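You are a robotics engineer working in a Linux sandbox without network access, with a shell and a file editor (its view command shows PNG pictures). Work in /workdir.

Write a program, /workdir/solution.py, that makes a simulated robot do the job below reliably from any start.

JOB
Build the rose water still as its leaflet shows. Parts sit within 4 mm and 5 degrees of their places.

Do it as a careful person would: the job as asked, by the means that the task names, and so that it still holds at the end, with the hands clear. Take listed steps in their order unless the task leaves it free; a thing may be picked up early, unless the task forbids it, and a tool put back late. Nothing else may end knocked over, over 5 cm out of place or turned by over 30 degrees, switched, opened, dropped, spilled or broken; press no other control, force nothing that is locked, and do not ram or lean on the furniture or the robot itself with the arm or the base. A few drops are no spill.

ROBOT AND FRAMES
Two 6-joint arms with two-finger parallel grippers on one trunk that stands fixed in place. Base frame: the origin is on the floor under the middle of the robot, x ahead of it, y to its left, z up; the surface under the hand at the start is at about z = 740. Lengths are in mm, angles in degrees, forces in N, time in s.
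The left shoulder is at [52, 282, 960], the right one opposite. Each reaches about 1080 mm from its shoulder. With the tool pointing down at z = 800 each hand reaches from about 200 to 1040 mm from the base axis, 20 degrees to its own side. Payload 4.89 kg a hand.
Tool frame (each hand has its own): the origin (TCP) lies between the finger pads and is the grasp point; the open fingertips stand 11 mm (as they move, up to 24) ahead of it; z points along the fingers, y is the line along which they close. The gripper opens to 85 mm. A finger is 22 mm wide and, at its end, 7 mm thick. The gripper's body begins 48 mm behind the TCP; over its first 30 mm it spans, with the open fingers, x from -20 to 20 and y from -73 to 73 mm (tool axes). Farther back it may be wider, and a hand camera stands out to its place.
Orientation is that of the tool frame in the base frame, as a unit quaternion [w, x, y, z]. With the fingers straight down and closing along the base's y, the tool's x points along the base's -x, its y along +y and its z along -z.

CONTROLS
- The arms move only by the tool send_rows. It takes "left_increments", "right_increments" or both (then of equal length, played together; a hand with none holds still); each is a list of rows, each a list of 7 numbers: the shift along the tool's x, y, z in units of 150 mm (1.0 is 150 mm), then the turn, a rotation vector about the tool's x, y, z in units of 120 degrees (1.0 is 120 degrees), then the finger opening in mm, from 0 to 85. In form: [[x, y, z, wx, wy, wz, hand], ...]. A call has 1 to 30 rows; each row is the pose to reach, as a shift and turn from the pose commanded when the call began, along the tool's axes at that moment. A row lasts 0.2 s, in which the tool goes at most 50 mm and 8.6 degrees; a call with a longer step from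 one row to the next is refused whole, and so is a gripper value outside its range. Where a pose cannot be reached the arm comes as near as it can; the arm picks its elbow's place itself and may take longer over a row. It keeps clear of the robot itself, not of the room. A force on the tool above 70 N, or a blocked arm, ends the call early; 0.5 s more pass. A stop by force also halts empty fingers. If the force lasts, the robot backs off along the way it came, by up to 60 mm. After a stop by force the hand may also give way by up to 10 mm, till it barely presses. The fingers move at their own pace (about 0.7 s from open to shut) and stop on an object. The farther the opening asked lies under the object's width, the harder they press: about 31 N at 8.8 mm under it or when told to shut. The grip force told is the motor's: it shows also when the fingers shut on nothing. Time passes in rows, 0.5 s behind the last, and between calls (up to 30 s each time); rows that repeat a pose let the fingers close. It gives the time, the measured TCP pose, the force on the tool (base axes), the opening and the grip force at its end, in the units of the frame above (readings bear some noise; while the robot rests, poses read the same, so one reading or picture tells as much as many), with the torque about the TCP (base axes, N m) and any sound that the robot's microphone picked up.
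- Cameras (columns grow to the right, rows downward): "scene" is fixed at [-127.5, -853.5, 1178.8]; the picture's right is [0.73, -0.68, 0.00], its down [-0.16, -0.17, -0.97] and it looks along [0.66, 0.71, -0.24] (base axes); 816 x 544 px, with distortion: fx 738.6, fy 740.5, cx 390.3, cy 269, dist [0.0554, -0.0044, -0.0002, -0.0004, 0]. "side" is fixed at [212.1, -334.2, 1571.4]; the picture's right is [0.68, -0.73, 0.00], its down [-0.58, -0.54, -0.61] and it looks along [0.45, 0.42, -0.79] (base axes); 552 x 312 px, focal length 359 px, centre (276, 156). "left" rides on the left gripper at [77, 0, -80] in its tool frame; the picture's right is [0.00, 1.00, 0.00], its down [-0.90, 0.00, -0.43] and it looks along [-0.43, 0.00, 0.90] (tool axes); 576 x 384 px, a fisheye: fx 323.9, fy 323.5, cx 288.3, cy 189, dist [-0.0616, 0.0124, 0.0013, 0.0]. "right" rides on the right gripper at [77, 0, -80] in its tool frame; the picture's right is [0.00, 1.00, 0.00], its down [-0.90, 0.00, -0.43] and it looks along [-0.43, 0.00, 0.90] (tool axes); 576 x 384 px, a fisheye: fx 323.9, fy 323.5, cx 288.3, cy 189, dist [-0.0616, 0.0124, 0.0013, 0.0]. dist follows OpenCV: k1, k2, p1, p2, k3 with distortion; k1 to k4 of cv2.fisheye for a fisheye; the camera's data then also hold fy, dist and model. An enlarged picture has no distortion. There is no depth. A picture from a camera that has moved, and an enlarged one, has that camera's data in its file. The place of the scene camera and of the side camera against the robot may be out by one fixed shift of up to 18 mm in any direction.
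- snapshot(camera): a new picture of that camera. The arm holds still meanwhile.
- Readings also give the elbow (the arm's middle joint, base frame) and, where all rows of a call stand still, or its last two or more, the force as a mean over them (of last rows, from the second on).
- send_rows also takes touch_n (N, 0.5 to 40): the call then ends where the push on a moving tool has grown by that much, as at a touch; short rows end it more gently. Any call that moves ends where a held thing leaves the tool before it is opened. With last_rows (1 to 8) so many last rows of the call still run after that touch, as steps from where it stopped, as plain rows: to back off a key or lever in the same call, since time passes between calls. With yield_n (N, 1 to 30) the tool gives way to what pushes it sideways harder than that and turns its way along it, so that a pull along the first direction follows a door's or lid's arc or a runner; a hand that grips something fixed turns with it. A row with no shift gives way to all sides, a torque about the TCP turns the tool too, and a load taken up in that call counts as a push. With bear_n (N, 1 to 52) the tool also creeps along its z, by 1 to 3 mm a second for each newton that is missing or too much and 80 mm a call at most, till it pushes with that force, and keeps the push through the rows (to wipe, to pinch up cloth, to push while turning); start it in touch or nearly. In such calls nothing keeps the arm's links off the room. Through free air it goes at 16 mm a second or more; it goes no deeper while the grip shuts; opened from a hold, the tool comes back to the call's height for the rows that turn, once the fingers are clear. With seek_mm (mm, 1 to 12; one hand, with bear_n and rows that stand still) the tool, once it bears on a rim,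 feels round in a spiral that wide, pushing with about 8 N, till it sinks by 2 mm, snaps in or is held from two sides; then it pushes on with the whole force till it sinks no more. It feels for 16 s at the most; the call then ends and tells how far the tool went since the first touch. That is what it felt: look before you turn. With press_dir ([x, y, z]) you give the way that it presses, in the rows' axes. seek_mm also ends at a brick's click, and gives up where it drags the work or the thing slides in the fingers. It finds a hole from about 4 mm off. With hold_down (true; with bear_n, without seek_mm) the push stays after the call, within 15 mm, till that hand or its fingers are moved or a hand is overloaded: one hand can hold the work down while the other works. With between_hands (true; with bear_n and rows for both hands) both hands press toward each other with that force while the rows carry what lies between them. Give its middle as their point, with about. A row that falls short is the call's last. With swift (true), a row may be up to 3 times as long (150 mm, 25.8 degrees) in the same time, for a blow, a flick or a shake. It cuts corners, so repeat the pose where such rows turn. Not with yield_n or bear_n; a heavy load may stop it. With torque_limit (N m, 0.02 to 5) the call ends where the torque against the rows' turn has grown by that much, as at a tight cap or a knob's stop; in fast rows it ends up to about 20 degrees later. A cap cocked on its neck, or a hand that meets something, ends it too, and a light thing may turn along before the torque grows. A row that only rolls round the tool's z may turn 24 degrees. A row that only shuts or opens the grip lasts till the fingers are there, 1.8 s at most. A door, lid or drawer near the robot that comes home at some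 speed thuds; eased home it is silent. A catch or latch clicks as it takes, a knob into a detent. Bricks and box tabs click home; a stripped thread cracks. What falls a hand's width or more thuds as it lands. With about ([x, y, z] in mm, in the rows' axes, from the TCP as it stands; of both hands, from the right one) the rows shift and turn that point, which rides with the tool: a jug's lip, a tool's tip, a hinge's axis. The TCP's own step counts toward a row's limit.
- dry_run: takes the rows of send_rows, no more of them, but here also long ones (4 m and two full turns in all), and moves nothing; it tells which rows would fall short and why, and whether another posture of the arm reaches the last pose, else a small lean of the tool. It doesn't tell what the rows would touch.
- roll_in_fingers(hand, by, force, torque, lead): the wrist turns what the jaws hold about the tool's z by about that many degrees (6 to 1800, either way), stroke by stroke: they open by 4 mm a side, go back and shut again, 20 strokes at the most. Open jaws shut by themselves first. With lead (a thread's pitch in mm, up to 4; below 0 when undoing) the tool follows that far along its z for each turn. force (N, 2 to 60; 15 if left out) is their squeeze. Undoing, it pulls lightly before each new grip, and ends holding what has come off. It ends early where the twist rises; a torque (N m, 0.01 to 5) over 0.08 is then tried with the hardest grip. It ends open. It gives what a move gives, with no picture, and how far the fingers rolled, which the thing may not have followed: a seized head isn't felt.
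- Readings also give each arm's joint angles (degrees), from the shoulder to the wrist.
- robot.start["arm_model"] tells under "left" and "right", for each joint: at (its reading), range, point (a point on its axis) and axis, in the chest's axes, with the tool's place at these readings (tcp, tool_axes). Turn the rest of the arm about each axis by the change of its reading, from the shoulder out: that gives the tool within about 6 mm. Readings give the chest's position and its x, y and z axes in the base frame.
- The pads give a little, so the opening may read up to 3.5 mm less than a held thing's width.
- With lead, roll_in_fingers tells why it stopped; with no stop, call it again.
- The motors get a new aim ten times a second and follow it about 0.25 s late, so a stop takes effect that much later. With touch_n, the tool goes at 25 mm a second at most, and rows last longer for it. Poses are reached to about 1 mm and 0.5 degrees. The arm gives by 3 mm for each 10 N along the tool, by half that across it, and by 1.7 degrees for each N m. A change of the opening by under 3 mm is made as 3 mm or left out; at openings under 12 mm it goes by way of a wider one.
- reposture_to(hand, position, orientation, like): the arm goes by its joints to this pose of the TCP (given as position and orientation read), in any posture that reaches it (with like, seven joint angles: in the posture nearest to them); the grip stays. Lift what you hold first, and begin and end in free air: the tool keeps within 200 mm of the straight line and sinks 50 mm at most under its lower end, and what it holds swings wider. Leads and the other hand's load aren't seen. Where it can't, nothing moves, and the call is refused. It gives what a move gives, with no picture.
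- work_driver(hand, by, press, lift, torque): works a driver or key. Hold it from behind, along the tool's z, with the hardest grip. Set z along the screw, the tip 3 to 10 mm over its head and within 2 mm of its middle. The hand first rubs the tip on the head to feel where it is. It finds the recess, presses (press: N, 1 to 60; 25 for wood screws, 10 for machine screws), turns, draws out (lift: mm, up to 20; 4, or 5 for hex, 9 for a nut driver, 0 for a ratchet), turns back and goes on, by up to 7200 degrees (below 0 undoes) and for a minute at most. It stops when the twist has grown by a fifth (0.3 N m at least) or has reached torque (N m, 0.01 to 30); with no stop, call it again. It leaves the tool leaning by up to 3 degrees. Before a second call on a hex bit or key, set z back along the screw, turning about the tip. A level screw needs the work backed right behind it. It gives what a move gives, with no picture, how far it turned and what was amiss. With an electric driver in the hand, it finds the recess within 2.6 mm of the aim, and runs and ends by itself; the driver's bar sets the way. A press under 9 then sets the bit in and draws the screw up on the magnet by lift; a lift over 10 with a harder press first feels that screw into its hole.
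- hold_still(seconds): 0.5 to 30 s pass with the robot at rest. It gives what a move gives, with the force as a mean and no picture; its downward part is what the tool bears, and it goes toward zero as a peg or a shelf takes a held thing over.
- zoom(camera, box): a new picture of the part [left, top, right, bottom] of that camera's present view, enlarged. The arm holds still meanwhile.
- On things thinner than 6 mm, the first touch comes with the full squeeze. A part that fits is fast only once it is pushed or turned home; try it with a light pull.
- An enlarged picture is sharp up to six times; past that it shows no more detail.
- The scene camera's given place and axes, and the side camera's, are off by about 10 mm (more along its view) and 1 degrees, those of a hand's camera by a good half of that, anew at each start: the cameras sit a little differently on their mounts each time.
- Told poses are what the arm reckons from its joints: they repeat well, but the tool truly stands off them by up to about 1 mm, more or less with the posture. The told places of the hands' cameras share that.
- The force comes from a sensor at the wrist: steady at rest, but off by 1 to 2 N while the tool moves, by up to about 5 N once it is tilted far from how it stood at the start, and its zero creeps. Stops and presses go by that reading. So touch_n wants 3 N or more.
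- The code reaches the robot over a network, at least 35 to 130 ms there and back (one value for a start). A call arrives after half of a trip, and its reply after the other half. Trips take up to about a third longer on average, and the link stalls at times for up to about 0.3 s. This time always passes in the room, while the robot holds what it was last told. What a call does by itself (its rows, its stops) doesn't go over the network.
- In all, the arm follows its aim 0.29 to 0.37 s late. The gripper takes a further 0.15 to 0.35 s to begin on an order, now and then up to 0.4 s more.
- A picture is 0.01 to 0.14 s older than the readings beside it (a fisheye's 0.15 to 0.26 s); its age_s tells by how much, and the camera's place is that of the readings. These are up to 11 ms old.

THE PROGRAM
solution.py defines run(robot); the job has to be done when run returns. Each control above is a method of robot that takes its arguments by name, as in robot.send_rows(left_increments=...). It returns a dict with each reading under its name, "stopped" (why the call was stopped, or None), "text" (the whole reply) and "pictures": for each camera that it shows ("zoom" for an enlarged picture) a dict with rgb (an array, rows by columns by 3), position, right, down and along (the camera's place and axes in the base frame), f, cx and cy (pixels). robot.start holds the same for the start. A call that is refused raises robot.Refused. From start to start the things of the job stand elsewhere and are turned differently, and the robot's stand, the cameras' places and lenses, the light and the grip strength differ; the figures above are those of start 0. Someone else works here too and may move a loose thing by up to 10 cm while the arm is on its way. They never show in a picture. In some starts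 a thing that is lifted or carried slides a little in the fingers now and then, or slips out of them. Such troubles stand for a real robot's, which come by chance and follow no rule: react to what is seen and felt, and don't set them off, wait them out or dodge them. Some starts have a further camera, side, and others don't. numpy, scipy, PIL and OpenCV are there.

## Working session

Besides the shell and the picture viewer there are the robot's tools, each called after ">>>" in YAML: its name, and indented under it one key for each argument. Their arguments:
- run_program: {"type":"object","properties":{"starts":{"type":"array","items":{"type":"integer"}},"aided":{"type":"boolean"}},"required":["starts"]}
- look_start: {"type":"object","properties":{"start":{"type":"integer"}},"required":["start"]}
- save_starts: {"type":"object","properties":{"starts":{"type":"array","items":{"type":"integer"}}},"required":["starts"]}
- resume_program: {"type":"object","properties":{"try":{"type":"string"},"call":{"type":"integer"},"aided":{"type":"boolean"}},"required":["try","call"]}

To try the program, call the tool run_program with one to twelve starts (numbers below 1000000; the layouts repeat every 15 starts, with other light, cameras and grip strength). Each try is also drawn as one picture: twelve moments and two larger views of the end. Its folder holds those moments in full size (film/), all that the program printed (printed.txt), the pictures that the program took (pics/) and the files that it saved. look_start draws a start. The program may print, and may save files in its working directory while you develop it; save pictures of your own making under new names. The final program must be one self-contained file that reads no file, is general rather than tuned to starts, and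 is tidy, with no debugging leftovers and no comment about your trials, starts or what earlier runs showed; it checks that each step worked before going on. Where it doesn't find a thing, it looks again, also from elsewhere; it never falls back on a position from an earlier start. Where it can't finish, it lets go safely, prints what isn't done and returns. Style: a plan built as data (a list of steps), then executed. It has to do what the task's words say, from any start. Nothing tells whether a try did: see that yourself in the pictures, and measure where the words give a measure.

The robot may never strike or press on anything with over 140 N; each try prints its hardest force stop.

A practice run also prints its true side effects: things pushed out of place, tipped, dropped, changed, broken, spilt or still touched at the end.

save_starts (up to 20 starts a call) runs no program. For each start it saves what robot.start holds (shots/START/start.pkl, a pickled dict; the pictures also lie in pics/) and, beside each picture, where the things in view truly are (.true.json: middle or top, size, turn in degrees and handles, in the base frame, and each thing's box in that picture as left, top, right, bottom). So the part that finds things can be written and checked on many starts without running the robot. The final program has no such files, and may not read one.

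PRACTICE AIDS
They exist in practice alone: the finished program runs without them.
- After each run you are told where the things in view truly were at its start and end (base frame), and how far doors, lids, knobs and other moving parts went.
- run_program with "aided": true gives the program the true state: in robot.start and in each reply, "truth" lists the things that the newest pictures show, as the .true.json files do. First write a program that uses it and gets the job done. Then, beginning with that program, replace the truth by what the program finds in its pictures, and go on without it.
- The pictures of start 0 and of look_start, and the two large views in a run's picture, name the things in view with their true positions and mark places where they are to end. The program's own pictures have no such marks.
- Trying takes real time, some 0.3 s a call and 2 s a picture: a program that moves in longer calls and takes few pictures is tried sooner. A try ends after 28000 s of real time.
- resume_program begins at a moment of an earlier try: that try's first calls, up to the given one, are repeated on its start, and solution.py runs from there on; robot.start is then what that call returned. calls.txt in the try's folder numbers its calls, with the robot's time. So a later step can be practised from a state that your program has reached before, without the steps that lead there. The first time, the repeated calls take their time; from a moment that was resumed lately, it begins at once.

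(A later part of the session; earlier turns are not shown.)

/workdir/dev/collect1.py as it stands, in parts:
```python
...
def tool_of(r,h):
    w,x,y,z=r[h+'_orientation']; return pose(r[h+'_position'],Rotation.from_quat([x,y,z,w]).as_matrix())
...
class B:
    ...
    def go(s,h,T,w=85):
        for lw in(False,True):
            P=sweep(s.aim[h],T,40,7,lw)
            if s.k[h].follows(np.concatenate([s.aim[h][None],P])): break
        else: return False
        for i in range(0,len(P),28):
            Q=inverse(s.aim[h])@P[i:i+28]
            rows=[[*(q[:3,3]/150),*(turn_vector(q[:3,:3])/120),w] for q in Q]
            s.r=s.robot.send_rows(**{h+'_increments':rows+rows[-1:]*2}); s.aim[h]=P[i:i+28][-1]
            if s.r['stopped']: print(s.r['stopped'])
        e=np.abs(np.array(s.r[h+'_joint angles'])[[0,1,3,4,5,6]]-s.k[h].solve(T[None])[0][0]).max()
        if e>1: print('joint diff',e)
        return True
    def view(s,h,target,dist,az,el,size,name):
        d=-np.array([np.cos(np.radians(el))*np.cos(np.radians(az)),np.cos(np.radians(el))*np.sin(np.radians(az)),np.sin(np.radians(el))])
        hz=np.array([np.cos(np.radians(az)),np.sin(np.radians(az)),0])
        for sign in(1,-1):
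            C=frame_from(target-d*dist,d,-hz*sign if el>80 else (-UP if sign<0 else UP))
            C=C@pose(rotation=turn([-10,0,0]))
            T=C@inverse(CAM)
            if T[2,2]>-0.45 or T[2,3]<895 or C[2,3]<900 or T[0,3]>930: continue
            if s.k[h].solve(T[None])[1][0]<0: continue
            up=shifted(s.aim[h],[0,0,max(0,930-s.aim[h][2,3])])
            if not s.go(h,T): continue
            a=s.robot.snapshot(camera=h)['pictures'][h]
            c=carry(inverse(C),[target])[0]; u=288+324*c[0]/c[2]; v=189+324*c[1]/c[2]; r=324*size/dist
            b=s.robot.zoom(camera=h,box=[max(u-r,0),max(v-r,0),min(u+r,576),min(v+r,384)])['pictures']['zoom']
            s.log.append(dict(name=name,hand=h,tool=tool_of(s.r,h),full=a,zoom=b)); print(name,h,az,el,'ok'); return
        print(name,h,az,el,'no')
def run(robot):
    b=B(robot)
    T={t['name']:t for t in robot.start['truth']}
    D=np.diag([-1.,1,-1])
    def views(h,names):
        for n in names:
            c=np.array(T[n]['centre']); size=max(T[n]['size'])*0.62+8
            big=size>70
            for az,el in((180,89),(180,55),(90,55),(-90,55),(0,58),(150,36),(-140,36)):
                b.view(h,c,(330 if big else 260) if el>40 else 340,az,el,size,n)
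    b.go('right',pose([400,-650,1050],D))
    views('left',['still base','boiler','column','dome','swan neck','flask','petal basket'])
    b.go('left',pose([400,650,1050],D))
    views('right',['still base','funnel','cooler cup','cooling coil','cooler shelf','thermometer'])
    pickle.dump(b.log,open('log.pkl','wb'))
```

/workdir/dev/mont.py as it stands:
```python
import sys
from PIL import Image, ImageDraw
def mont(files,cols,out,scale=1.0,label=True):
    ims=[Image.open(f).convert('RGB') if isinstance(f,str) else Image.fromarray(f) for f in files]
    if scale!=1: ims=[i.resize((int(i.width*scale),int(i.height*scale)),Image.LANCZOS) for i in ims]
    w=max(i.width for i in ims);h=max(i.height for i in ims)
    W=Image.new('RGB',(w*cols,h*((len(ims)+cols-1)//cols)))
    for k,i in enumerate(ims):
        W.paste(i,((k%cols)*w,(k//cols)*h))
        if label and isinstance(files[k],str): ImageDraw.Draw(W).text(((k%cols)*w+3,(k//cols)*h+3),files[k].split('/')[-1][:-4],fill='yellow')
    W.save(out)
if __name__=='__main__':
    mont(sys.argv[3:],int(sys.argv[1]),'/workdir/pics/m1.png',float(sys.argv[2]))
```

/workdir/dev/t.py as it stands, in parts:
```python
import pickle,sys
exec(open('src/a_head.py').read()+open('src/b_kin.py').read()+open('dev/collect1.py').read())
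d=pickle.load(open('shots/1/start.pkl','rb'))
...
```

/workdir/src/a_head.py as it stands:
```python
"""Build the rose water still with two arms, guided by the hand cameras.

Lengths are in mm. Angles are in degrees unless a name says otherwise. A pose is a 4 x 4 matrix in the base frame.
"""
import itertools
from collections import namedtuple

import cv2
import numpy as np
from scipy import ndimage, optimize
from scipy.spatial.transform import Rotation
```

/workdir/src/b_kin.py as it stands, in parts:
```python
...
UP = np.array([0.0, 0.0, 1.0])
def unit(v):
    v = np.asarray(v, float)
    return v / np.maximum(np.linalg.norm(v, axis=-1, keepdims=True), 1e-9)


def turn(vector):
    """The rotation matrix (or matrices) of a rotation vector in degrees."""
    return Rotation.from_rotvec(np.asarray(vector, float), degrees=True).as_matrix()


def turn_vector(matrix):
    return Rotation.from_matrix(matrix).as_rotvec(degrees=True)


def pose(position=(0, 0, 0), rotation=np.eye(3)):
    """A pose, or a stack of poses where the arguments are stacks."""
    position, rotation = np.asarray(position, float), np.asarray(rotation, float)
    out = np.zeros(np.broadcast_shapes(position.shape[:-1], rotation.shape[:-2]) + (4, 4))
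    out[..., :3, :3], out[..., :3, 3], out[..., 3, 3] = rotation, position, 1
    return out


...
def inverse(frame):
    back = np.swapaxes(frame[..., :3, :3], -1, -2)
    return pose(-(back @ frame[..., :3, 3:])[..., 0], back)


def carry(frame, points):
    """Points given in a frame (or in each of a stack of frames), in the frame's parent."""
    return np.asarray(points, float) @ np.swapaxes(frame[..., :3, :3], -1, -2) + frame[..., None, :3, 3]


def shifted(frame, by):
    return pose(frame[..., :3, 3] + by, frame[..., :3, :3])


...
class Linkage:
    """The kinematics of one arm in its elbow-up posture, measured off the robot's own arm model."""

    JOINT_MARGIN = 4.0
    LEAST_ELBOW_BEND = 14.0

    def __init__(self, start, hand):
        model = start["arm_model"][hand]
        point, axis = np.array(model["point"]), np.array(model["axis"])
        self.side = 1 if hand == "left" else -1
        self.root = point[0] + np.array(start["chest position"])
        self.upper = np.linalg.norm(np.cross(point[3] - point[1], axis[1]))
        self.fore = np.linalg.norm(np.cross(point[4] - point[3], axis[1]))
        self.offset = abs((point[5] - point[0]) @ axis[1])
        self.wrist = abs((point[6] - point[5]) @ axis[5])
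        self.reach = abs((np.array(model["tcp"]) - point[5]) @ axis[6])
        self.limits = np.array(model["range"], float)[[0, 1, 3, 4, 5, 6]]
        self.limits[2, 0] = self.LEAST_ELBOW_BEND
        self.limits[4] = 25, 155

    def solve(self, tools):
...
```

View /workdir/pics/m1.png

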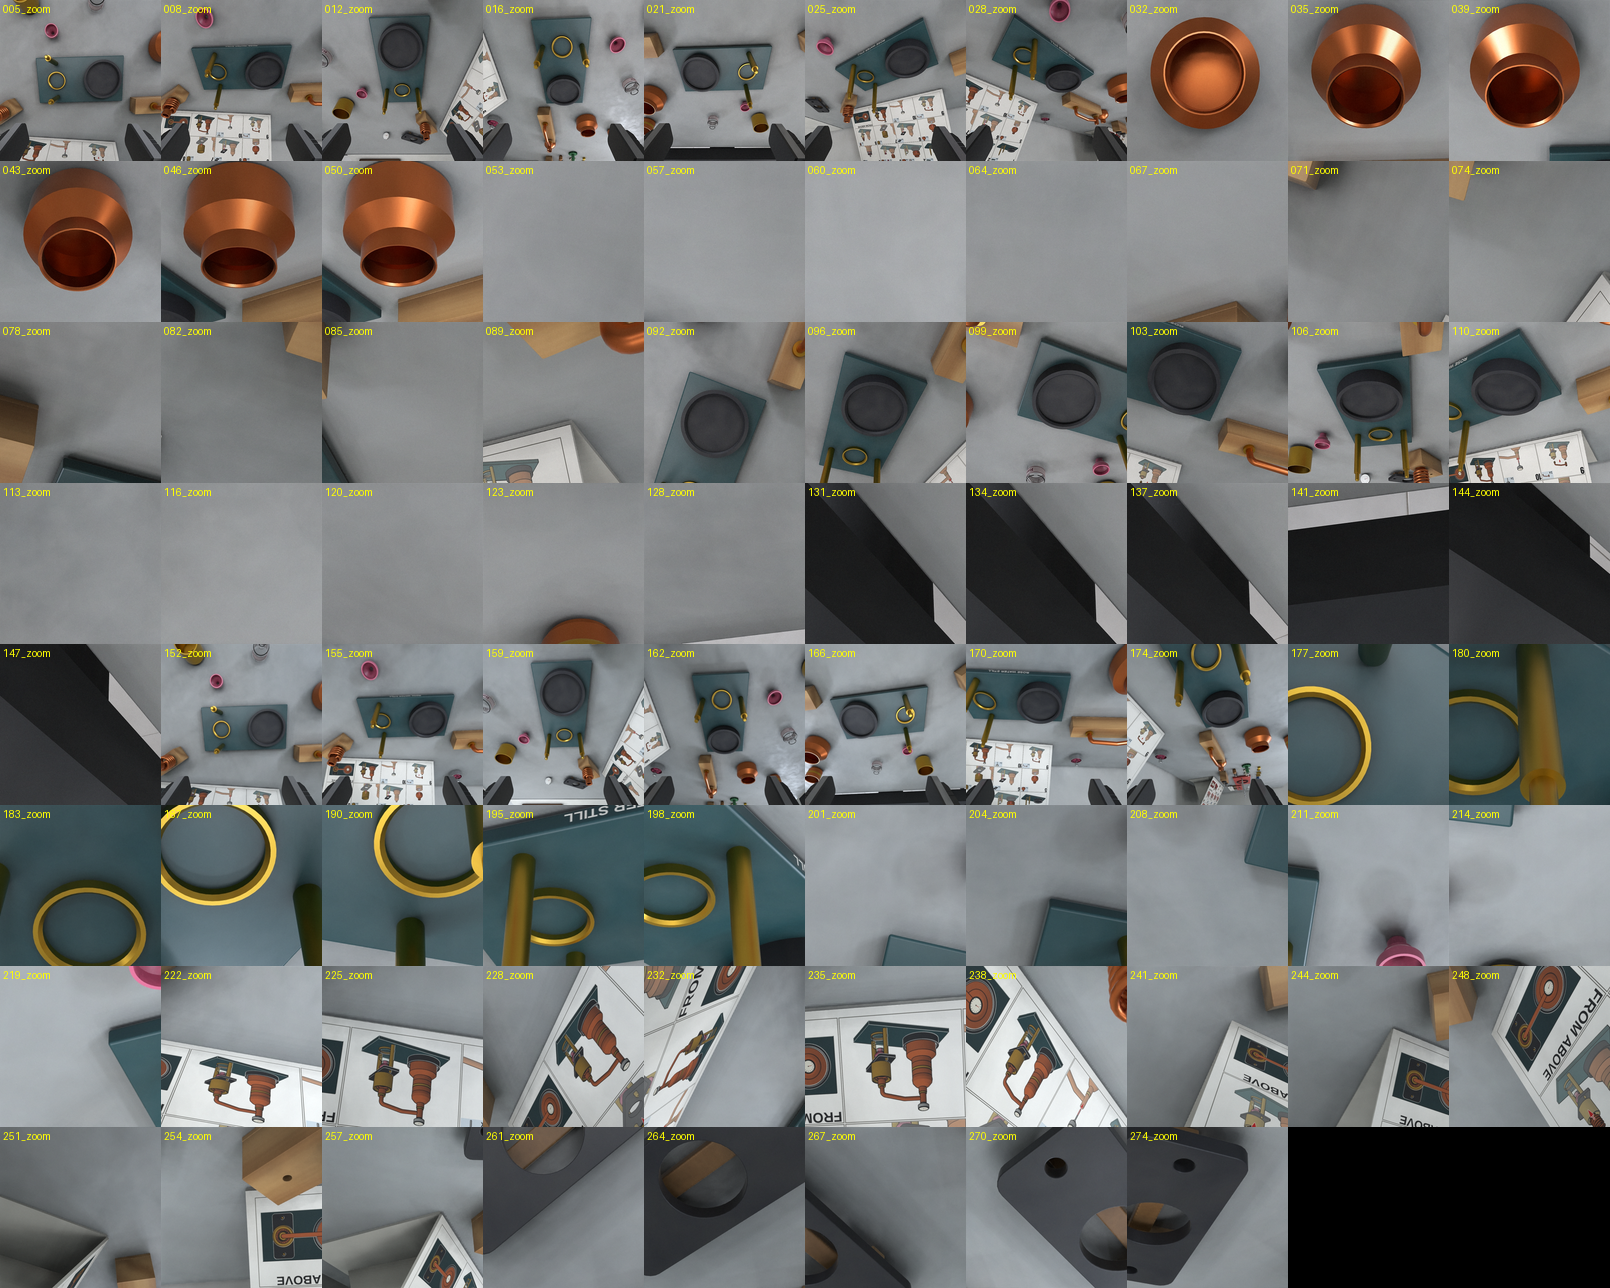

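```bash
cd /workdir && python3 - <<'E'
s=open('src/b_kin.py').read()
s=s.replace("    LEAST_ELBOW_BEND = 14.0\n","    ELBOW_BEND = 12.0, 152.0\n    WRIST_LEAN = 25.0, 155.0\n").replace("        self.limits[2, 0] = self.LEAST_ELBOW_BEND\n        self.limits[4] = 25, 155\n","        self.limits[2], self.limits[4] = self.ELBOW_BEND, self.WRIST_LEAN\n")
open('src/b_kin.py','w').write(s)
s=open('dev/collect1.py').read()
s=s.replace("""            if s.r['stopped']: print(s.r['stopped'])
""","""            M=tool_of(s.r,h)
            if s.r['stopped'] or np.linalg.norm(M[:3,3]-s.aim[h][:3,3])>1.5 or np.linalg.norm(turn_vector(M[:3,:3]@s.aim[h][:3,:3].T))>0.8:
                print('SHORT',s.aim[h][:3,3],M[:3,3],s.r[h+'_joint angles'],s.r['text'].split('chest axes')[-1][40:]); s.aim[h]=M; return False
""")
s=s.replace("'still base','boiler','column','dome','swan neck','flask','petal basket'","'still base','boiler','column','dome','swan neck','petal basket'")
s=s.replace("'still base','funnel','cooler cup','cooling coil','cooler shelf','thermometer'","'still base','flask','funnel','cooler cup','cooling coil','cooler shelf','thermometer'")
s=s.replace("T[0,3]>930","T[0,3]>900")
open('dev/collect1.py','w').write(s)
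E
cat src/a_head.py src/b_kin.py dev/collect1.py > solution.py
```

```text
(no output)
```

>>> run_program:
  starts: [2]
  aided: true

```text
start 2: the program ran to its end; ended at 309 s after 219 calls; force stops 0; side effects: none; picture: runs/006_start2/film.png
truly, at the start (base frame, mm): still base middle [616.0, -99.0, 798.0], turned 138.0 degrees; boiler middle [693.0, 176.0, 772.0], turned 42.0 degrees; column middle [736.0, 407.0, 764.0], turned -85.0 degrees; petal basket middle [635.0, 304.0, 765.0], turned 63.0 degrees; dome middle [732.0, 311.0, 769.0], turned -177.0 degrees; flask middle [525.0, 94.0, 767.0], turned 46.0 degrees; funnel middle [779.0, -308.0, 755.0], turned 13.0 degrees; cooler shelf middle [662.0, -319.0, 756.0], turned -64.0 degrees; cooler cup middle [908.0, -260.0, 768.0], turned 10.0 degrees; cooling coil middle [799.0, -120.0, 804.0], turned -65.0 degrees; thermometer middle [791.0, -369.0, 750.0], turned -5.0 degrees; swan neck middle [883.0, 285.0, 798.0], turned -100.0 degrees; shelf rest middle [662.0, -319.0, 746.0], turned -64.0 degrees; coil block middle [811.0, -145.0, 761.0], turned -65.0 degrees; tray middle [620.0, -735.0, 754.0], turned -90.0 degrees
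truly, at the end (base frame, mm): still base middle [616.0, -99.0, 798.0], turned 138.0 degrees; boiler middle [693.0, 176.0, 772.0], turned 42.0 degrees; column middle [736.0, 407.0, 764.0], turned -85.0 degrees; petal basket middle [635.0, 304.0, 765.0], turned 63.0 degrees; dome middle [732.0, 311.0, 769.0], turned -177.0 degrees; flask middle [525.0, 94.0, 767.0], turned 46.0 degrees; funnel middle [779.0, -308.0, 755.0], turned 13.0 degrees; cooler shelf middle [662.0, -319.0, 756.0], turned -64.0 degrees; cooler cup middle [908.0, -260.0, 768.0], turned 10.0 degrees; cooling coil middle [799.0, -120.0, 804.0], turned -65.0 degrees; thermometer middle [791.0, -369.0, 750.0], turned -5.0 degrees; swan neck middle [883.0, 285.0, 798.0], turned -100.0 degrees; shelf rest middle [662.0, -319.0, 746.0], turned -64.0 degrees; tray middle [620.0, -735.0, 754.0], turned -90.0 degrees; end cap middle [640.0, 665.0, 747.0], turned -90.0 degrees; bush middle [640.0, 720.0, 744.0], turned -90.0 degrees
ll base left 90 55 ok
still base left -90 55 no
still base left 0 58 no
still base left 150 36 ok
still base left -140 36 ok
boiler left 180 89 ok
boiler left 180 55 ok
boiler left 90 55 ok
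boiler left -90 55 ok
boiler left 0 58 no
boiler left 150 36 ok
boiler left -140 36 ok
column left 180 89 ok
column left 180 55 ok
column left 90 55 ok
column left -90 55 ok
column left 0 58 no
column left 150 36 ok
column left -140 36 ok
dome left 180 89 ok
dome left 180 55 ok
dome left 90 55 ok
dome left -90 55 ok
dome left 0 58 no
dome left 150 36 ok
dome left -140 36 ok
swan neck left 180 89 no
swan neck left 180 55 ok
swan neck left 90 55 ok
swan neck left -90 55 no
swan neck left 0 58 no
swan neck left 150 36 ok
swan neck left -140 36 ok
petal basket left 180 89 ok
petal basket left 180 55 ok
petal basket left 90 55 ok
petal basket left -90 55 ok
petal basket left 0 58 no
petal basket left 150 36 ok
petal basket left -140 36 no
still base right 180 89 ok
still base right 180 55 ok
still base right 90 55 ok
still base right -90 55 ok
still base right 0 58 ok
still base right 150 36 ok
still base right -140 36 ok
flask right 180 89 ok
flask right 180 55 ok
flask right 90 55 ok
flask right -90 55 ok
flask right 0 58 ok
flask right 150 36 ok
flask right -140 36 ok
funnel right 180 89 ok
funnel right 180 55 ok
funnel right 90 55 ok
funnel right -90 55 ok
funnel right 0 58 no
funnel right 150 36 ok
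funnel right -140 36 ok
cooler cup right 180 89 no
cooler cup right 180 55 ok
cooler cup right 90 55 no
cooler cup right -90 55 no
cooler cup right 0 58 no
cooler cup right 150 36 ok
cooler cup right -140 36 ok
cooling coil right 180 89 ok
cooling coil right 180 55 ok
cooling coil right 90 55 ok
cooling coil right -90 55 ok
cooling coil right 0 58 no
cooling coil right 150 36 ok
cooling coil right -140 36 ok
cooler shelf right 180 89 ok
cooler shelf right 180 55 ok
cooler shelf right 90 55 ok
cooler shelf right -90 55 ok
cooler shelf right 0 58 no
cooler shelf right 150 36 ok
SHORT [ 535.59494538 -425.06643471  941.12454434] [ 535.8 -425.7  942.6] [-37.0, -4.5, 0.0, 138.0, 143.7, 52.5, -73.5] [0.0, -0.0001, 1.0]]
cooler shelf right -140 36 no
thermometer right 180 89 ok
SHORT [ 741.13667563 -369.          913.22855905] [ 741.  -369.1  911.5] [-7.9, 25.3, 0.0, 102.0, 146.5, 87.5, -7.6]  0.0], [-0.0001, 0.0, 1.0]]
thermometer right 180 55 no
thermometer right 90 55 ok
thermometer right -90 55 ok
thermometer right 0 58 no
thermometer right 150 36 ok
thermometer right -140 36 ok
```

```bash
cd /workdir && d=$(ls -d runs/* | tail -1); cat $d/printed.txt | grep -v ' ok$' | head -30 | cut -c1-400; grep -c ' ok$' $d/printed.txt; python3 dev/mont.py 10 0.28 $(ls $d/pics/*zoom.png)
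```

```text
still base left -90 55 no
still base left 0 58 no
boiler left 0 58 no
column left 0 58 no
dome left 0 58 no
swan neck left 180 89 no
swan neck left -90 55 no
swan neck left 0 58 no
petal basket left 0 58 no
petal basket left -140 36 no
funnel right 0 58 no
cooler cup right 180 89 no
cooler cup right 90 55 no
cooler cup right -90 55 no
cooler cup right 0 58 no
cooling coil right 0 58 no
cooler shelf right 0 58 no
SHORT [ 535.59494538 -425.06643471  941.12454434] [ 535.8 -425.7  942.6] [-37.0, -4.5, 0.0, 138.0, 143.7, 52.5, -73.5] [0.0, -0.0001, 1.0]]
cooler shelf right -140 36 no
SHORT [ 741.13667563 -369.          913.22855905] [ 741.  -369.1  911.5] [-7.9, 25.3, 0.0, 102.0, 146.5, 87.5, -7.6]  0.0], [-0.0001, 0.0, 1.0]]
thermometer right 180 55 no
thermometer right 0 58 no
71
```

View /workdir/pics/m1.png

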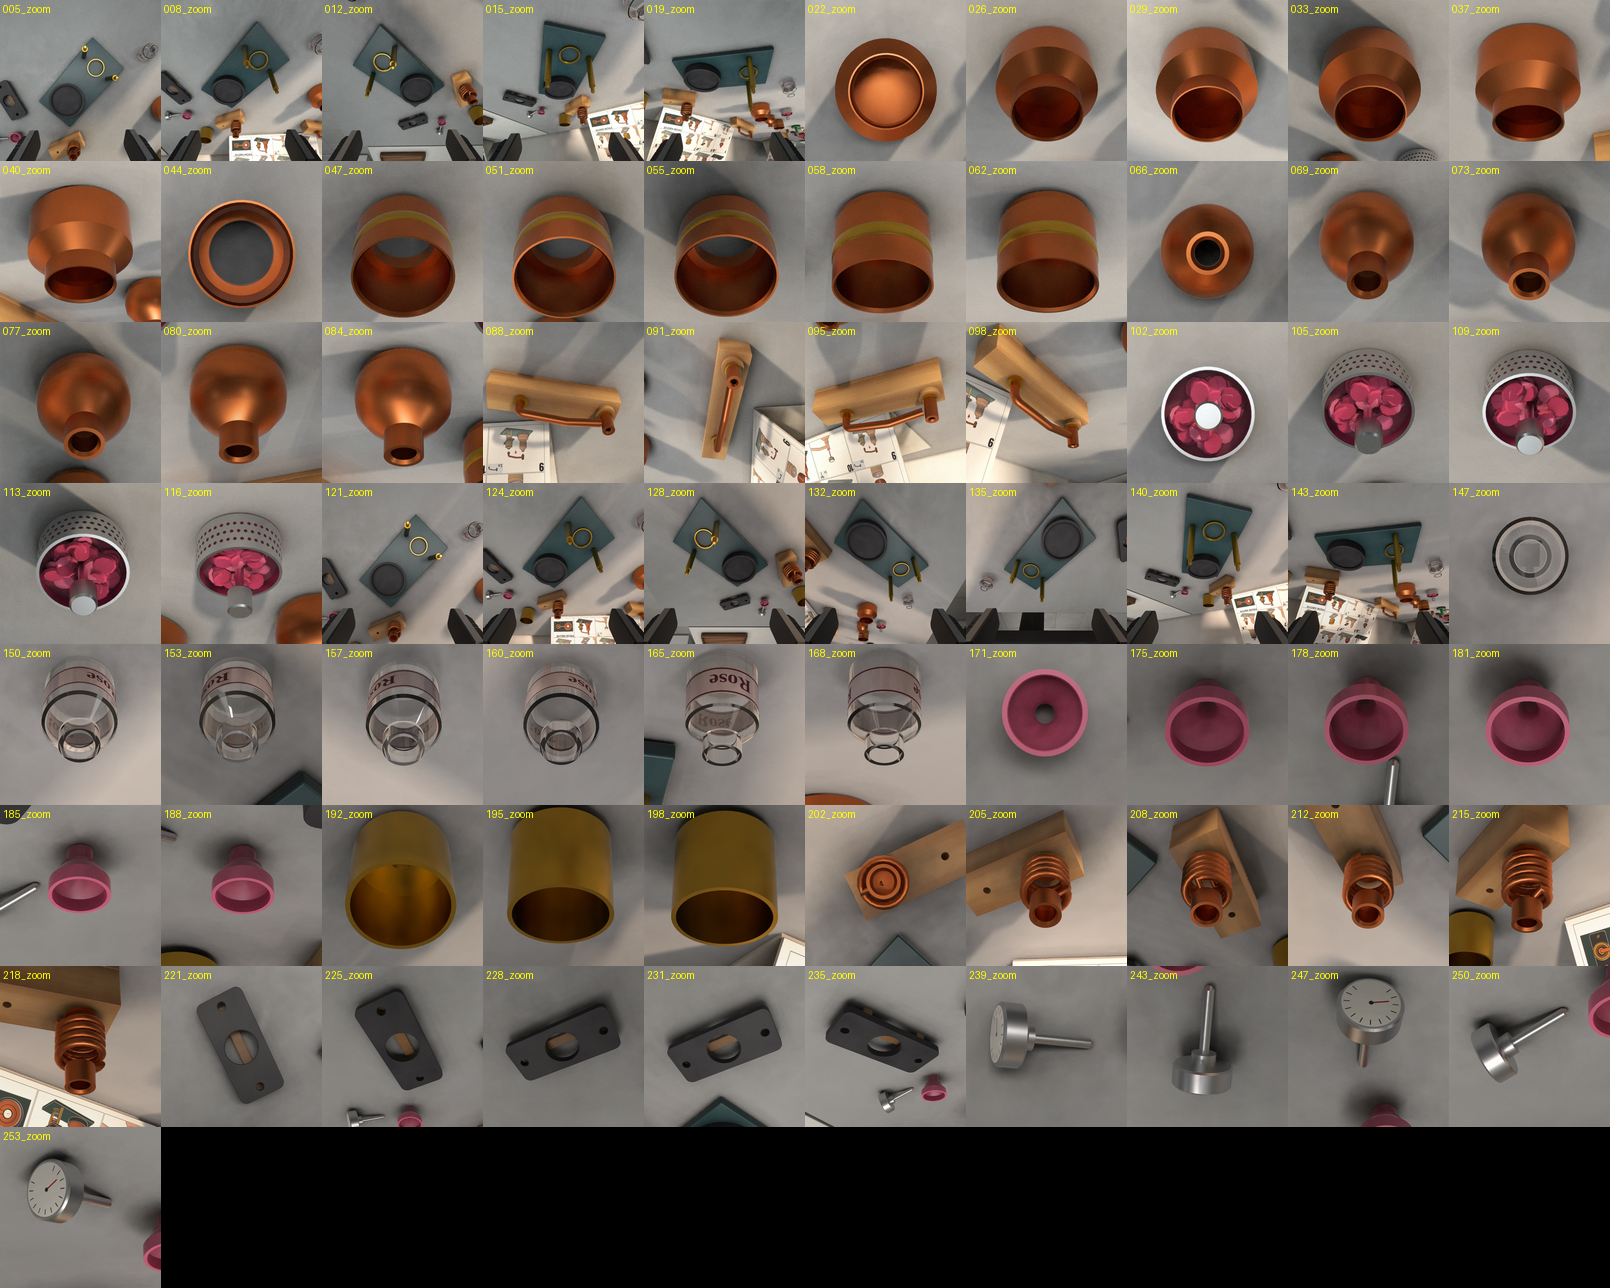

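```bash
cd /workdir && cat > dev/ba.py <<'E'
import pickle,sys
exec(open('src/a_head.py').read()+open('src/b_kin.py').read())
np.set_printoptions(suppress=True,precision=2,linewidth=200)
def campose(p): 
    R=np.stack([p['right'],p['down'],p['along']],1); u,_,v=np.linalg.svd(R); return pose(p['position'],u@v)
def rays(p,uv,off=0.5):
    x=(uv[:,0]+off-p['cx'])/p['f']; y=(uv[:,1]+off-p['cy'])/p.get('fy',p['f'])
    if p.get('model')=='fisheye':
        td=np.hypot(x,y); t=td.copy(); k=p['dist']
        for _ in range(20): t=td/(1+k[0]*t**2+k[1]*t**4+k[2]*t**6+k[3]*t**8)
        s=np.sin(t)/np.maximum(td,1e-9); return np.stack([x*s,y*s,np.cos(t)],1)
    return unit(np.stack([x,y,np.ones_like(x)],1))
if __name__=='__main__':
  L=pickle.load(open(sys.argv[1],'rb'))
  sift=cv2.SIFT_create(3000,contrastThreshold=0.02,enable_precise_upscale=True); bf=cv2.BFMatcher()
  # zoom vs full consistency
  D=[]
  for l in L:
    if l['name'] not in('still base','swan neck'): continue
    F=[sift.detectAndCompute(cv2.cvtColor(l[k]['rgb'],cv2.COLOR_RGB2GRAY),None) for k in('full','zoom')]
    m=[a for a,b in bf.knnMatch(F[0][1],F[1][1],2) if a.distance<0.6*b.distance]
    a=rays(l['full'],np.array([F[0][0][x.queryIdx].pt for x in m])); b=rays(l['zoom'],np.array([F[1][0][x.trainIdx].pt for x in m]))
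    print('zoom f',l['zoom']['f'],len(m),np.median(a-b,0)*324)
  out={}
  for h in('left','right'):
    V=[l for l in L if l['hand']==h]
    M=np.array([inverse(l['tool'])@campose(l['full']) for l in V]); print(h,'mount told',M[:,:3,3].mean(0),M[:,:3,3].std(0),M[:,:3,2].mean(0)*100,M[:,:3,0].mean(0)*100)
    F=[sift.detectAndCompute(cv2.cvtColor(l['full']['rgb'],cv2.COLOR_RGB2GRAY),None) for l in V]
    Rr=[rays(l['full'],np.array([k.pt for k in f[0]])) for l,f in zip(V,F)]
    C=np.array([campose(l['full']) for l in V])
    I,J,A,B=[],[],[],[]
    for i,j in itertools.combinations(range(len(V)),2):
        if np.linalg.norm(C[i,:3,3]-C[j,:3,3])<40: continue
        for a,b in bf.knnMatch(F[i][1],F[j][1],2):
            if a.distance<0.65*b.distance and np.linalg.norm(Rr[i][a.queryIdx]-Rr[j][a.trainIdx])>0.01: I.append(i);J.append(j);A.append(Rr[i][a.queryIdx]);B.append(Rr[j][a.trainIdx])
    I,J,A,B=map(np.array,(I,J,A,B))
    def res(x,keep=slice(None)):
        c=C@pose(x[:3],turn(x[3:6])); i,j=I[keep],J[keep]
        a=np.einsum('nij,nj->ni',c[i,:3,:3],A[keep]); b=np.einsum('nij,nj->ni',c[j,:3,:3],B[keep]); t=unit(c[i,:3,3]-c[j,:3,3])
        return 324*np.sum(t*np.cross(a,b),1)/np.sqrt(np.sum(np.cross(t,a)**2,1)+np.sum(np.cross(t,b)**2,1))
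    x=np.zeros(6)
    for th in(15,5,2,1):
        keep=np.abs(res(x))<th
        x=optimize.least_squares(res,x,args=(keep,),loss='soft_l1',f_scale=th/4).x
        print(h,keep.sum(),len(keep),x,np.median(np.abs(res(x,keep))))
    out[h]=x
    T=pose(M[:,:3,3].mean(0),M[0,:3,:3])@pose(x[:3],turn(x[3:6])); print('true mount',T[:3,3],T[:3,2]*100,T[:3,0]*100)
  pickle.dump(out,open(sys.argv[1]+'.cal','wb'))
E
python3 dev/ba.py runs/006_start2/log.pkl
```

```text
zoom f 440.8 38 [-0.12  0.02 -0.12]
zoom f 440.8 94 [-0.29 -0.27  0.05]
zoom f 440.8 51 [-0.22 -0.36  0.03]
zoom f 457.7 100 [-0.28 -0.38  0.04]
zoom f 457.7 143 [-0.32 -0.31  0.01]
zoom f 809.3 27 [-0.01 -0.18 -0.03]
zoom f 809.3 28 [-0.07 -0.21  0.01]
zoom f 839.9 41 [-0.32 -0.4  -0.02]
zoom f 839.9 26 [-0.72  0.31 -0.07]
zoom f 440.8 21 [-0.26 -0.2  -0.01]
zoom f 440.8 92 [-0.19 -0.44  0.06]
zoom f 440.8 50 [-0.37 -0.27 -0.01]
zoom f 440.8 57 [-0.28 -0.06  0.04]
zoom f 440.8 38 [-0.28 -0.05 -0.03]
zoom f 457.7 105 [-0.3  -0.34  0.01]
zoom f 457.7 162 [-0.37 -0.34 -0.  ]
left mount told [ 76.38   1.22 -80.  ] [0.14 0.19 0.14] [-43.06  -0.11  90.26] [ -0.12 100.     0.07]
left 9955 13510 [-2.52 -1.13 -8.46  0.4   0.27  0.48] 0.27846967818672586
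left 9322 13510 [-2.91 -1.43 -8.46  0.46  0.33  0.49] 0.24450800821561164
left 8832 13510 [-2.8  -1.31 -8.54  0.47  0.32  0.49] 0.22803419276745307
left 8358 13510 [-2.67 -1.19 -8.55  0.47  0.31  0.49] 0.21154038148865864
true mount [ 81.14  -1.44 -87.21] [-42.35   0.42  90.59] [-0.68 99.99 -0.78]
right mount told [ 76.1    0.2  -80.37] [0.18 0.18 0.14] [-43.06  -0.15  90.25] [ -0.13 100.     0.11]
right 13727 20375 [ 0.53  2.93  4.5  -0.24  0.24 -0.33] 0.3006945578003014
right 12640 20375 [ 0.43  3.62  4.72 -0.24  0.25 -0.33] 0.25213952792818184
right 11943 20375 [ 0.6   3.62  4.84 -0.24  0.23 -0.33] 0.2344829773814483
right 11333 20375 [ 0.64  3.65  4.84 -0.24  0.23 -0.33] 0.21841644349938416
true mount [ 70.72   0.83 -77.58] [-43.51   0.16  90.04] [  0.63 100.     0.13]
```

```bash
cd /workdir && cat > dev/prof.py <<'E'
import pickle,sys
sys.path.insert(0,'dev')
from ba import *
L=pickle.load(open('runs/006_start2/log.pkl','rb')); cal=pickle.load(open('runs/006_start2/log.pkl.cal','rb'))
def cam(l): x=cal[l['hand']]; return campose(l['zoom'])@pose(x[:3],turn(x[3:]))
def proj(l,P):
    c=carry(inverse(l['C']),P.reshape(-1,3)).reshape(P.shape); p=l['zoom']; return np.stack([p['cx']+p['f']*c[...,0]/c[...,2],p['cy']+p['f']*c[...,1]/c[...,2]],-1)
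for l in L:
    l['C']=cam(l); g=np.log(cv2.GaussianBlur(l['zoom']['rgb'].astype(np.float32),(0,0),1.0)+15)
    l['gx']=cv2.Sobel(g,-1,1,0)/8; l['gy']=cv2.Sobel(g,-1,0,1)/8
a=np.radians(np.arange(0,360,5))
def evid(V,xy,r,z):
    r=np.asarray(r,float).reshape(-1,1); z=np.asarray(z,float).reshape(-1,1)
    P=np.stack([xy[0]+r*np.cos(a),xy[1]+r*np.sin(a),740+z+0*a],-1); out=0
    for l in V:
        u=proj(l,P); t=np.roll(u,1,1)-np.roll(u,-1,1); n=unit(t)
        uu=u.astype(np.float32); o=[]
        for k in range(0,len(uu),30000):
            gx=cv2.remap(l['gx'],uu[k:k+30000],None,1); gy=cv2.remap(l['gy'],uu[k:k+30000],None,1); m=n[k:k+30000]
            e=np.abs(gx*m[...,1:]-gy*m[...,:1]).mean(-1)-2*np.abs(gx*m[...,:1]+gy*m[...,1:]).mean(-1)
            o.append(np.sqrt(np.maximum(e,0)).mean(1))
        out=out+np.concatenate(o)
    return out/len(V)
parts={'boiler':((693,176),26,65),'column':((736,407),27,48),'dome':((732,311),10,58),'petal basket':((635,304),24,22),'flask':((525,94),10,55),'funnel':((779,-308),16,30),'cooler cup':((908,-260),27,56),'cooling coil':((799,-120),10,106)}
if __name__=='__main__':
  from PIL import Image,ImageDraw
  ims=[];XY={}
  for n,(xy,r0,z0) in parts.items():
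    V=[l for l in L if l['name']==n]
    rr,zz=np.meshgrid(np.arange(r0-4,r0+4,.25),np.arange(z0-2,z0+2.1,.5))
    f=lambda q:-np.sort(evid(V,q,rr,zz))[-8:].mean()
    best=min([(f((xy[0]+i,xy[1]+j)),xy[0]+i,xy[1]+j) for i in np.arange(-2,2.1,.5) for j in np.arange(-2,2.1,.5)])
    q=optimize.minimize(f,best[1:],method='Nelder-Mead',options=dict(initial_simplex=np.array(best[1:])+[[0,0],[.3,0],[0,.3]],xatol=.03)).x
    XY[n]=q
    off=40 if 'coil' in n else 0
    rs=np.arange(0,46,.2); zs=np.arange(70,-4,-.2)+off
    rr,zz=np.meshgrid(rs,zs); E=evid(V,q,rr,zz).reshape(rr.shape)
    pk=np.argwhere((E==ndimage.maximum_filter(E,(15,5)))&(E>E.max()*.33)); pk=sorted(pk,key=lambda p:-E[tuple(p)])[:16]
    print(n,np.round(q,1),' '.join('(%.1f,%.1f:%d)'%(rs[j],zs[i],100*E[i,j]/E.max()) for i,j in sorted(pk,key=lambda p:p[0])))
    ims.append(cv2.resize(cv2.applyColorMap((255*E/E.max()).astype('uint8'),cv2.COLORMAP_INFERNO)[...,::-1],None,fx=1.2,fy=1.2))
  from mont import mont
  mont(ims,4,'pics/m1.png'); pickle.dump(XY,open('dev/xy.pkl','wb'))
E
time python3 dev/prof.py
```

```text
boiler [692.8 175.4] (25.0,67.6:37) (27.2,65.0:100) (28.4,64.6:79) (25.8,62.6:81) (27.4,61.0:57) (29.2,58.8:39) (28.8,50.4:47) (42.8,35.6:65)
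column [736.6 406.1] (27.8,48.4:100) (26.0,45.6:74) (28.2,44.4:45) (29.4,33.0:35) (28.2,31.4:41) (28.8,24.0:42)
dome [731.6 310.2] (7.2,60.4:37) (10.2,59.0:50) (9.2,57.8:92) (11.6,57.6:82) (7.4,55.6:99) (9.2,54.2:46) (11.8,52.8:34) (12.0,43.4:42) (9.8,40.0:35) (7.4,36.6:33) (28.4,25.4:39)
petal basket [634.9 303.8] (6.0,49.8:55) (7.0,48.6:40) (24.6,23.8:57) (22.8,23.6:99) (25.0,20.0:37) (23.6,16.0:39) (24.0,11.4:35) (24.4,-0.0:37)
flask [524.2  94.3] (9.0,55.6:48) (10.4,54.2:100) (8.0,54.2:81) (5.8,48.4:40) (5.0,47.2:40) (8.2,44.8:55) (9.4,43.2:47) (19.6,38.6:45) (18.2,35.8:97) (19.8,35.0:92) (18.2,31.8:52) (20.2,27.4:72) (19.2,26.4:60) (21.4,14.4:45) (19.8,12.6:67) (20.4,6.2:42)
funnel [ 779.4 -307.5] (15.8,30.6:44) (14.8,29.4:100) (17.0,29.4:65) (17.2,25.8:33) (13.6,22.8:37) (17.4,22.0:34) (14.6,21.8:40) (15.4,20.4:39) (5.0,13.4:35) (4.4,12.0:36)
cooler cup [ 908.1 -259.3] (27.2,56.4:40) (25.8,55.4:100) (28.4,55.4:62) (28.0,5.8:34)
cooling coil [ 798.8 -119.6] (10.2,106.4:67) (11.4,105.2:100) (9.2,105.2:91) (7.4,102.8:97) (9.2,101.8:50) (11.8,88.6:43) (19.4,80.0:53) (18.0,79.0:48) (16.4,78.0:55) (19.6,77.2:49) (19.8,74.6:49) (17.0,71.0:49) (19.8,67.2:44) (18.8,65.8:44) (17.2,63.4:46) (19.4,58.4:45)
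real	1m3.042s
user	1m2.336s
sys	0m10.820s
```

View /workdir/pics/m1.png

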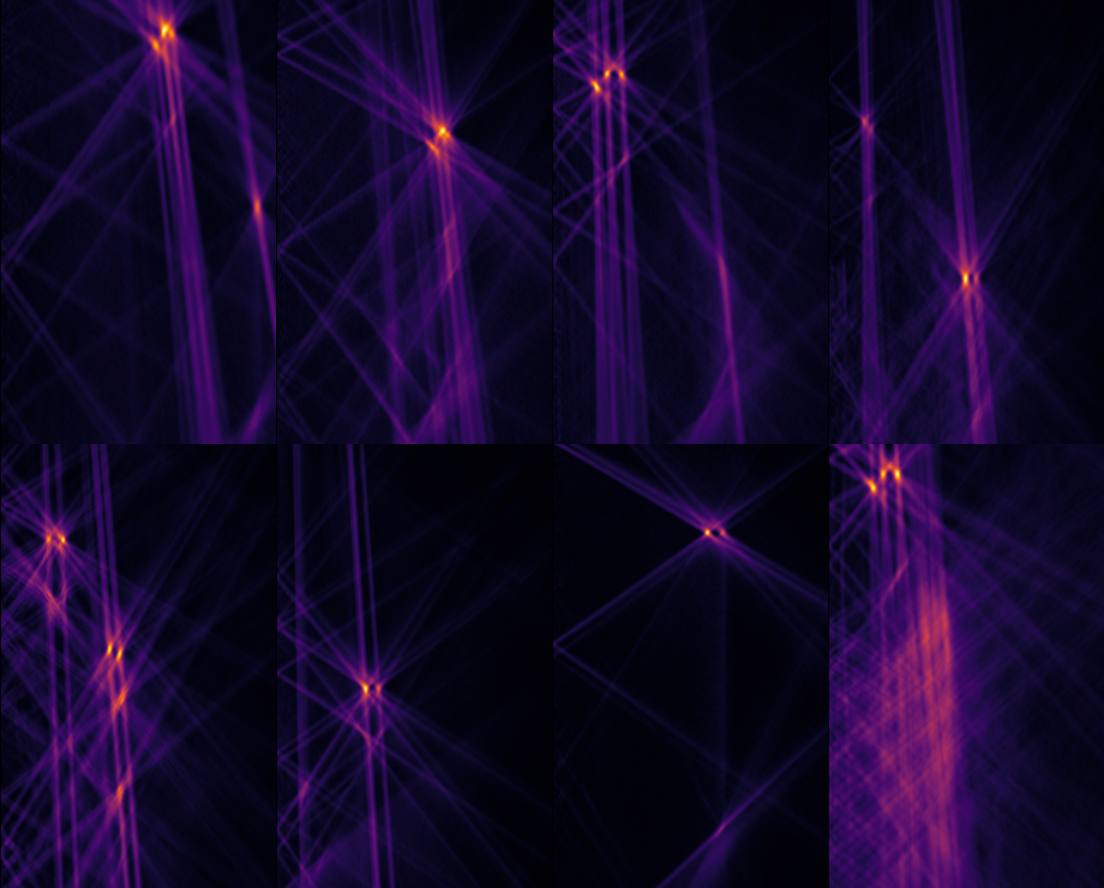

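```bash
cd /workdir && python3 - <<'E'
s=open('dev/collect1.py').read()
s=s[:s.index('def run(robot)')].replace("rows+rows[-1:]*2","rows+rows[-1:]*4")
s+='''
def run(robot):
    b=B(robot)
    T={t['name']:t for t in robot.start['truth']}
    D=np.diag([-1.,1,-1]); sc=robot.start['pictures']['scene']
    def show(h,n,z,w,yaw=0,tilt=0,size=55,drop=25):
        c=np.array(T[n]['centre']); R=turn(yaw*UP)@turn([0,-tilt,0])@D
        G=pose([c[0],c[1],z],R); G=shifted(G,(R[:,2]*[1,1,0])*-15)
        o=min(85,w+22)
        assert b.go(h,shifted(G,[-8 if tilt else 0,0,100]),o); b.go(h,shifted(G,[0,0,50]),o); b.go(h,G,o)
        f0=robot.hold_still(seconds=1)[h+'_mean force']
        b.go(h,G,max(w-10,0)); print(n,'width',b.r[h+'_width'],'grip',b.r[h+'_grasp_force'],b.r[h+'_contact_force'])
        w=max(w-10,0)
        b.go(h,shifted(G,[0,0,50]),w); f1=robot.hold_still(seconds=1)[h+'_mean force']; print('  weight',np.round(np.array(f1)-f0,2),b.r[h+'_width'],b.r['text'].split('chest axes')[-1][60:])
        b.go(h,shifted(G,[-8 if tilt else 0,0,100]),w)
        b.go(h,shifted(G,[-80,0,190]),w)
        S=pose([620,-60,1060],turn((-40 if 'neck' not in n else 40)*UP)@turn([0,-tilt,0])@D)
        b.go(h,S,w)
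        q=S[:3,3]-[0,0,drop]-sc['position']; d=q@sc['along']; u=sc['cx']+sc['f']*(q@sc['right'])/d; v=sc['cy']+sc['f']*(q@sc['down'])/d; r=sc['f']*size/d
        z=robot.zoom(camera='scene',box=[u-r*1.5,max(0,v-r),u+r*1.5,v+r])['pictures']['zoom']
        a=robot.snapshot(camera=h)['pictures'][h]; zz=robot.zoom(camera=h,box=[168,144,408,384])['pictures']['zoom']
        b.log.append(dict(name=n,hand=h,tool=tool_of(b.r,h),full=a,zoom=zz,side=z,width=b.r[h+'_width']))
        b.go(h,shifted(G,[-80,0,190]),w); b.go(h,shifted(G,[-8 if tilt else 0,0,100]),w); b.go(h,shifted(G,[0,0,50]),w); b.go(h,shifted(G,[0,0,10]),w); b.go(h,shifted(G,[0,0,.5]),w); b.go(h,shifted(G,[0,0,.5]),o); b.go(h,shifted(G,[0,0,50]),o); b.go(h,shifted(G,[-50,0,130]),o)
    b.go('right',pose([500,-600,1150],D))
    show('left','boiler',812,57,drop=40); show('left','column',788,57); show('left','dome',808,23,drop=35); show('left','petal basket',802,12,drop=35)
    show('left','swan neck',826,12,yaw=-95+180,size=65)
    b.go('left',pose([500,600,1100],D))
    show('right','flask',809,21,drop=40); show('right','funnel',783.5,34); show('right','cooler cup',796,57); show('right','cooler shelf',768.5,54,yaw=-5)
    show('right','cooling coil',855,23,tilt=15,yaw=20,drop=50)
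    pickle.dump(b.log,open('log.pkl','wb'))
'''
open('dev/collect2.py','w').write(s)
E
cat src/a_head.py src/b_kin.py dev/collect2.py > solution.py
```

```text
(no output)
```

>>> run_program:
  starts: [11]
  aided: true

```text
start 11: the program ran to its end; ended at 411 s after 212 calls; force stops 1, the hardest at 70 N; side effects: none; picture: runs/007_start11/film.png
truly, at the start (base frame, mm): still base middle [849.0, 92.0, 798.0], turned -89.0 degrees; boiler middle [695.0, 73.0, 772.0], turned 75.0 degrees; column middle [734.0, 328.0, 764.0], turned -70.0 degrees; petal basket middle [652.0, 272.0, 765.0], turned 83.0 degrees; dome middle [810.0, 448.0, 769.0], turned 172.0 degrees; flask middle [756.0, -123.0, 767.0], turned -108.0 degrees; funnel middle [689.0, -198.0, 755.0], turned -178.0 degrees; cooler shelf middle [791.0, -258.0, 756.0], turned -95.0 degrees; cooler cup middle [638.0, -45.0, 768.0], turned -68.0 degrees; cooling coil middle [917.0, -92.0, 804.0], turned -88.0 degrees; thermometer middle [946.0, -232.0, 750.0], turned -106.0 degrees; swan neck middle [907.0, 355.0, 798.0], turned -95.0 degrees; neck block middle [906.0, 340.0, 765.0], turned -95.0 degrees; shelf rest middle [791.0, -258.0, 746.0], turned -95.0 degrees
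truly, at the end (base frame, mm): still base middle [849.0, 92.0, 798.0], turned -89.0 degrees; boiler middle [695.0, 73.0, 773.0], turned 75.0 degrees; column middle [722.0, 361.0, 769.0], turned -10.0 degrees; petal basket middle [653.0, 272.0, 765.0], turned 83.0 degrees; dome middle [810.0, 448.0, 769.0], turned 172.0 degrees; flask middle [757.0, -124.0, 768.0], turned -109.0 degrees; funnel middle [689.0, -198.0, 755.0], turned -177.0 degrees; cooler shelf middle [791.0, -259.0, 756.0], turned -95.0 degrees; cooler cup middle [637.0, -45.0, 768.0], turned -68.0 degrees; cooling coil middle [917.0, -93.0, 804.0], turned -88.0 degrees; thermometer middle [946.0, -232.0, 750.0], turned -106.0 degrees; swan neck middle [907.0, 354.0, 798.0], turned -95.0 degrees; coil block middle [918.0, -120.0, 761.0], turned -88.0 degrees; shelf rest middle [791.0, -258.0, 746.0], turned -95.0 degrees; still leaflet middle [1105.0, 112.0, 873.0], turned -95.0 degrees; end cap middle [740.0, 715.0, 747.0], turned -90.0 degrees
boiler width 56.8 grip 36.8 [0.5, -0.1, 1.2]
  weight [-0.04 -0.06 -3.23] 56.8 
column width 47.2 grip 0.1 [-0.1, 0.1, 1.0]
  weight [ 0.04  0.09 -0.87] 47.2 
SHORT [734. 328. 798.] [734.4 327.8 818.1] [-3.5, 37.2, 0.0, 90.4, 127.5, 90.2, -3.3] ], [-0.0002, -0.0001, 1.0]]
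stops so far: 1, the hardest at 70 N
stopped in row 3 (left hand): the force on the tool passed its limit at 70 N (the readings are from after the stop); the commanded pose is now the measured one
SHORT [734.  328.  788.5] [734.7 329.  790.5] [-3.8, 39.4, 0.0, 91.3, 130.8, 89.6, -3.7] [-0.0001, 0.0, 1.0]]
stops so far: 1, the hardest at 70 N
SHORT [734.  328.  788.5] [733.5 326.6 790.3] [-3.3, 39.5, 0.0, 91.1, 130.5, 90.5, -3.2] ], [-0.0002, -0.0002, 1.0]]
stops so far: 1, the hardest at 70 N
SHORT [734. 328. 838.] [733.9 328.4 834. ] [-3.7, 35.7, 0.0, 90.0, 125.7, 89.8, -4.1] 0, 0.0, 1.0]]
stops so far: 1, the hardest at 70 N
dome width 22.8 grip 36.4 [0.3, 0.4, 0.8]
  weight [ 0.1  -0.27 -2.03] 22.8 so far: 1, the hardest at 70 N
petal basket width 14.0 grip 41.9 [0.5, -0.4, 0.7]
  weight [-0.04  0.14 -0.92] 14.0 so far: 1, the hardest at 70 N
swan neck width 11.6 grip 39.5 [0.2, 0.2, 0.4]
  weight [ 0.5  -0.21 -1.57] 11.6 so far: 1, the hardest at 70 N
flask width 20.8 grip 36.8 [-0.4, 0.1, 0.4]
  weight [-0.08  0.48 -0.64] 20.8 so far: 1, the hardest at 70 N
funnel width 34.0 grip 37.8 [-0.4, 0.0, 0.9]
  weight [-0.18  0.07 -0.85] 34.0 so far: 1, the hardest at 70 N
cooler cup width 56.8 grip 38.8 [-0.3, 0.1, 0.7]
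  weight [-0.19  0.29 -1.45] 56.8 so far: 1, the hardest at 70 N
cooler shelf width 54.0 grip 36.6 [-0.4, -0.1, -0.3]
  weight [ 0.06 -0.01 -1.18] 54.0 so far: 1, the hardest at 70 N
cooling coil width 22.8 grip 37.7 [-1.0, -0.5, 0.5]
  weight [-0.45  0.5  -1.25] 22.8 so far: 1, the hardest at 70 N
```

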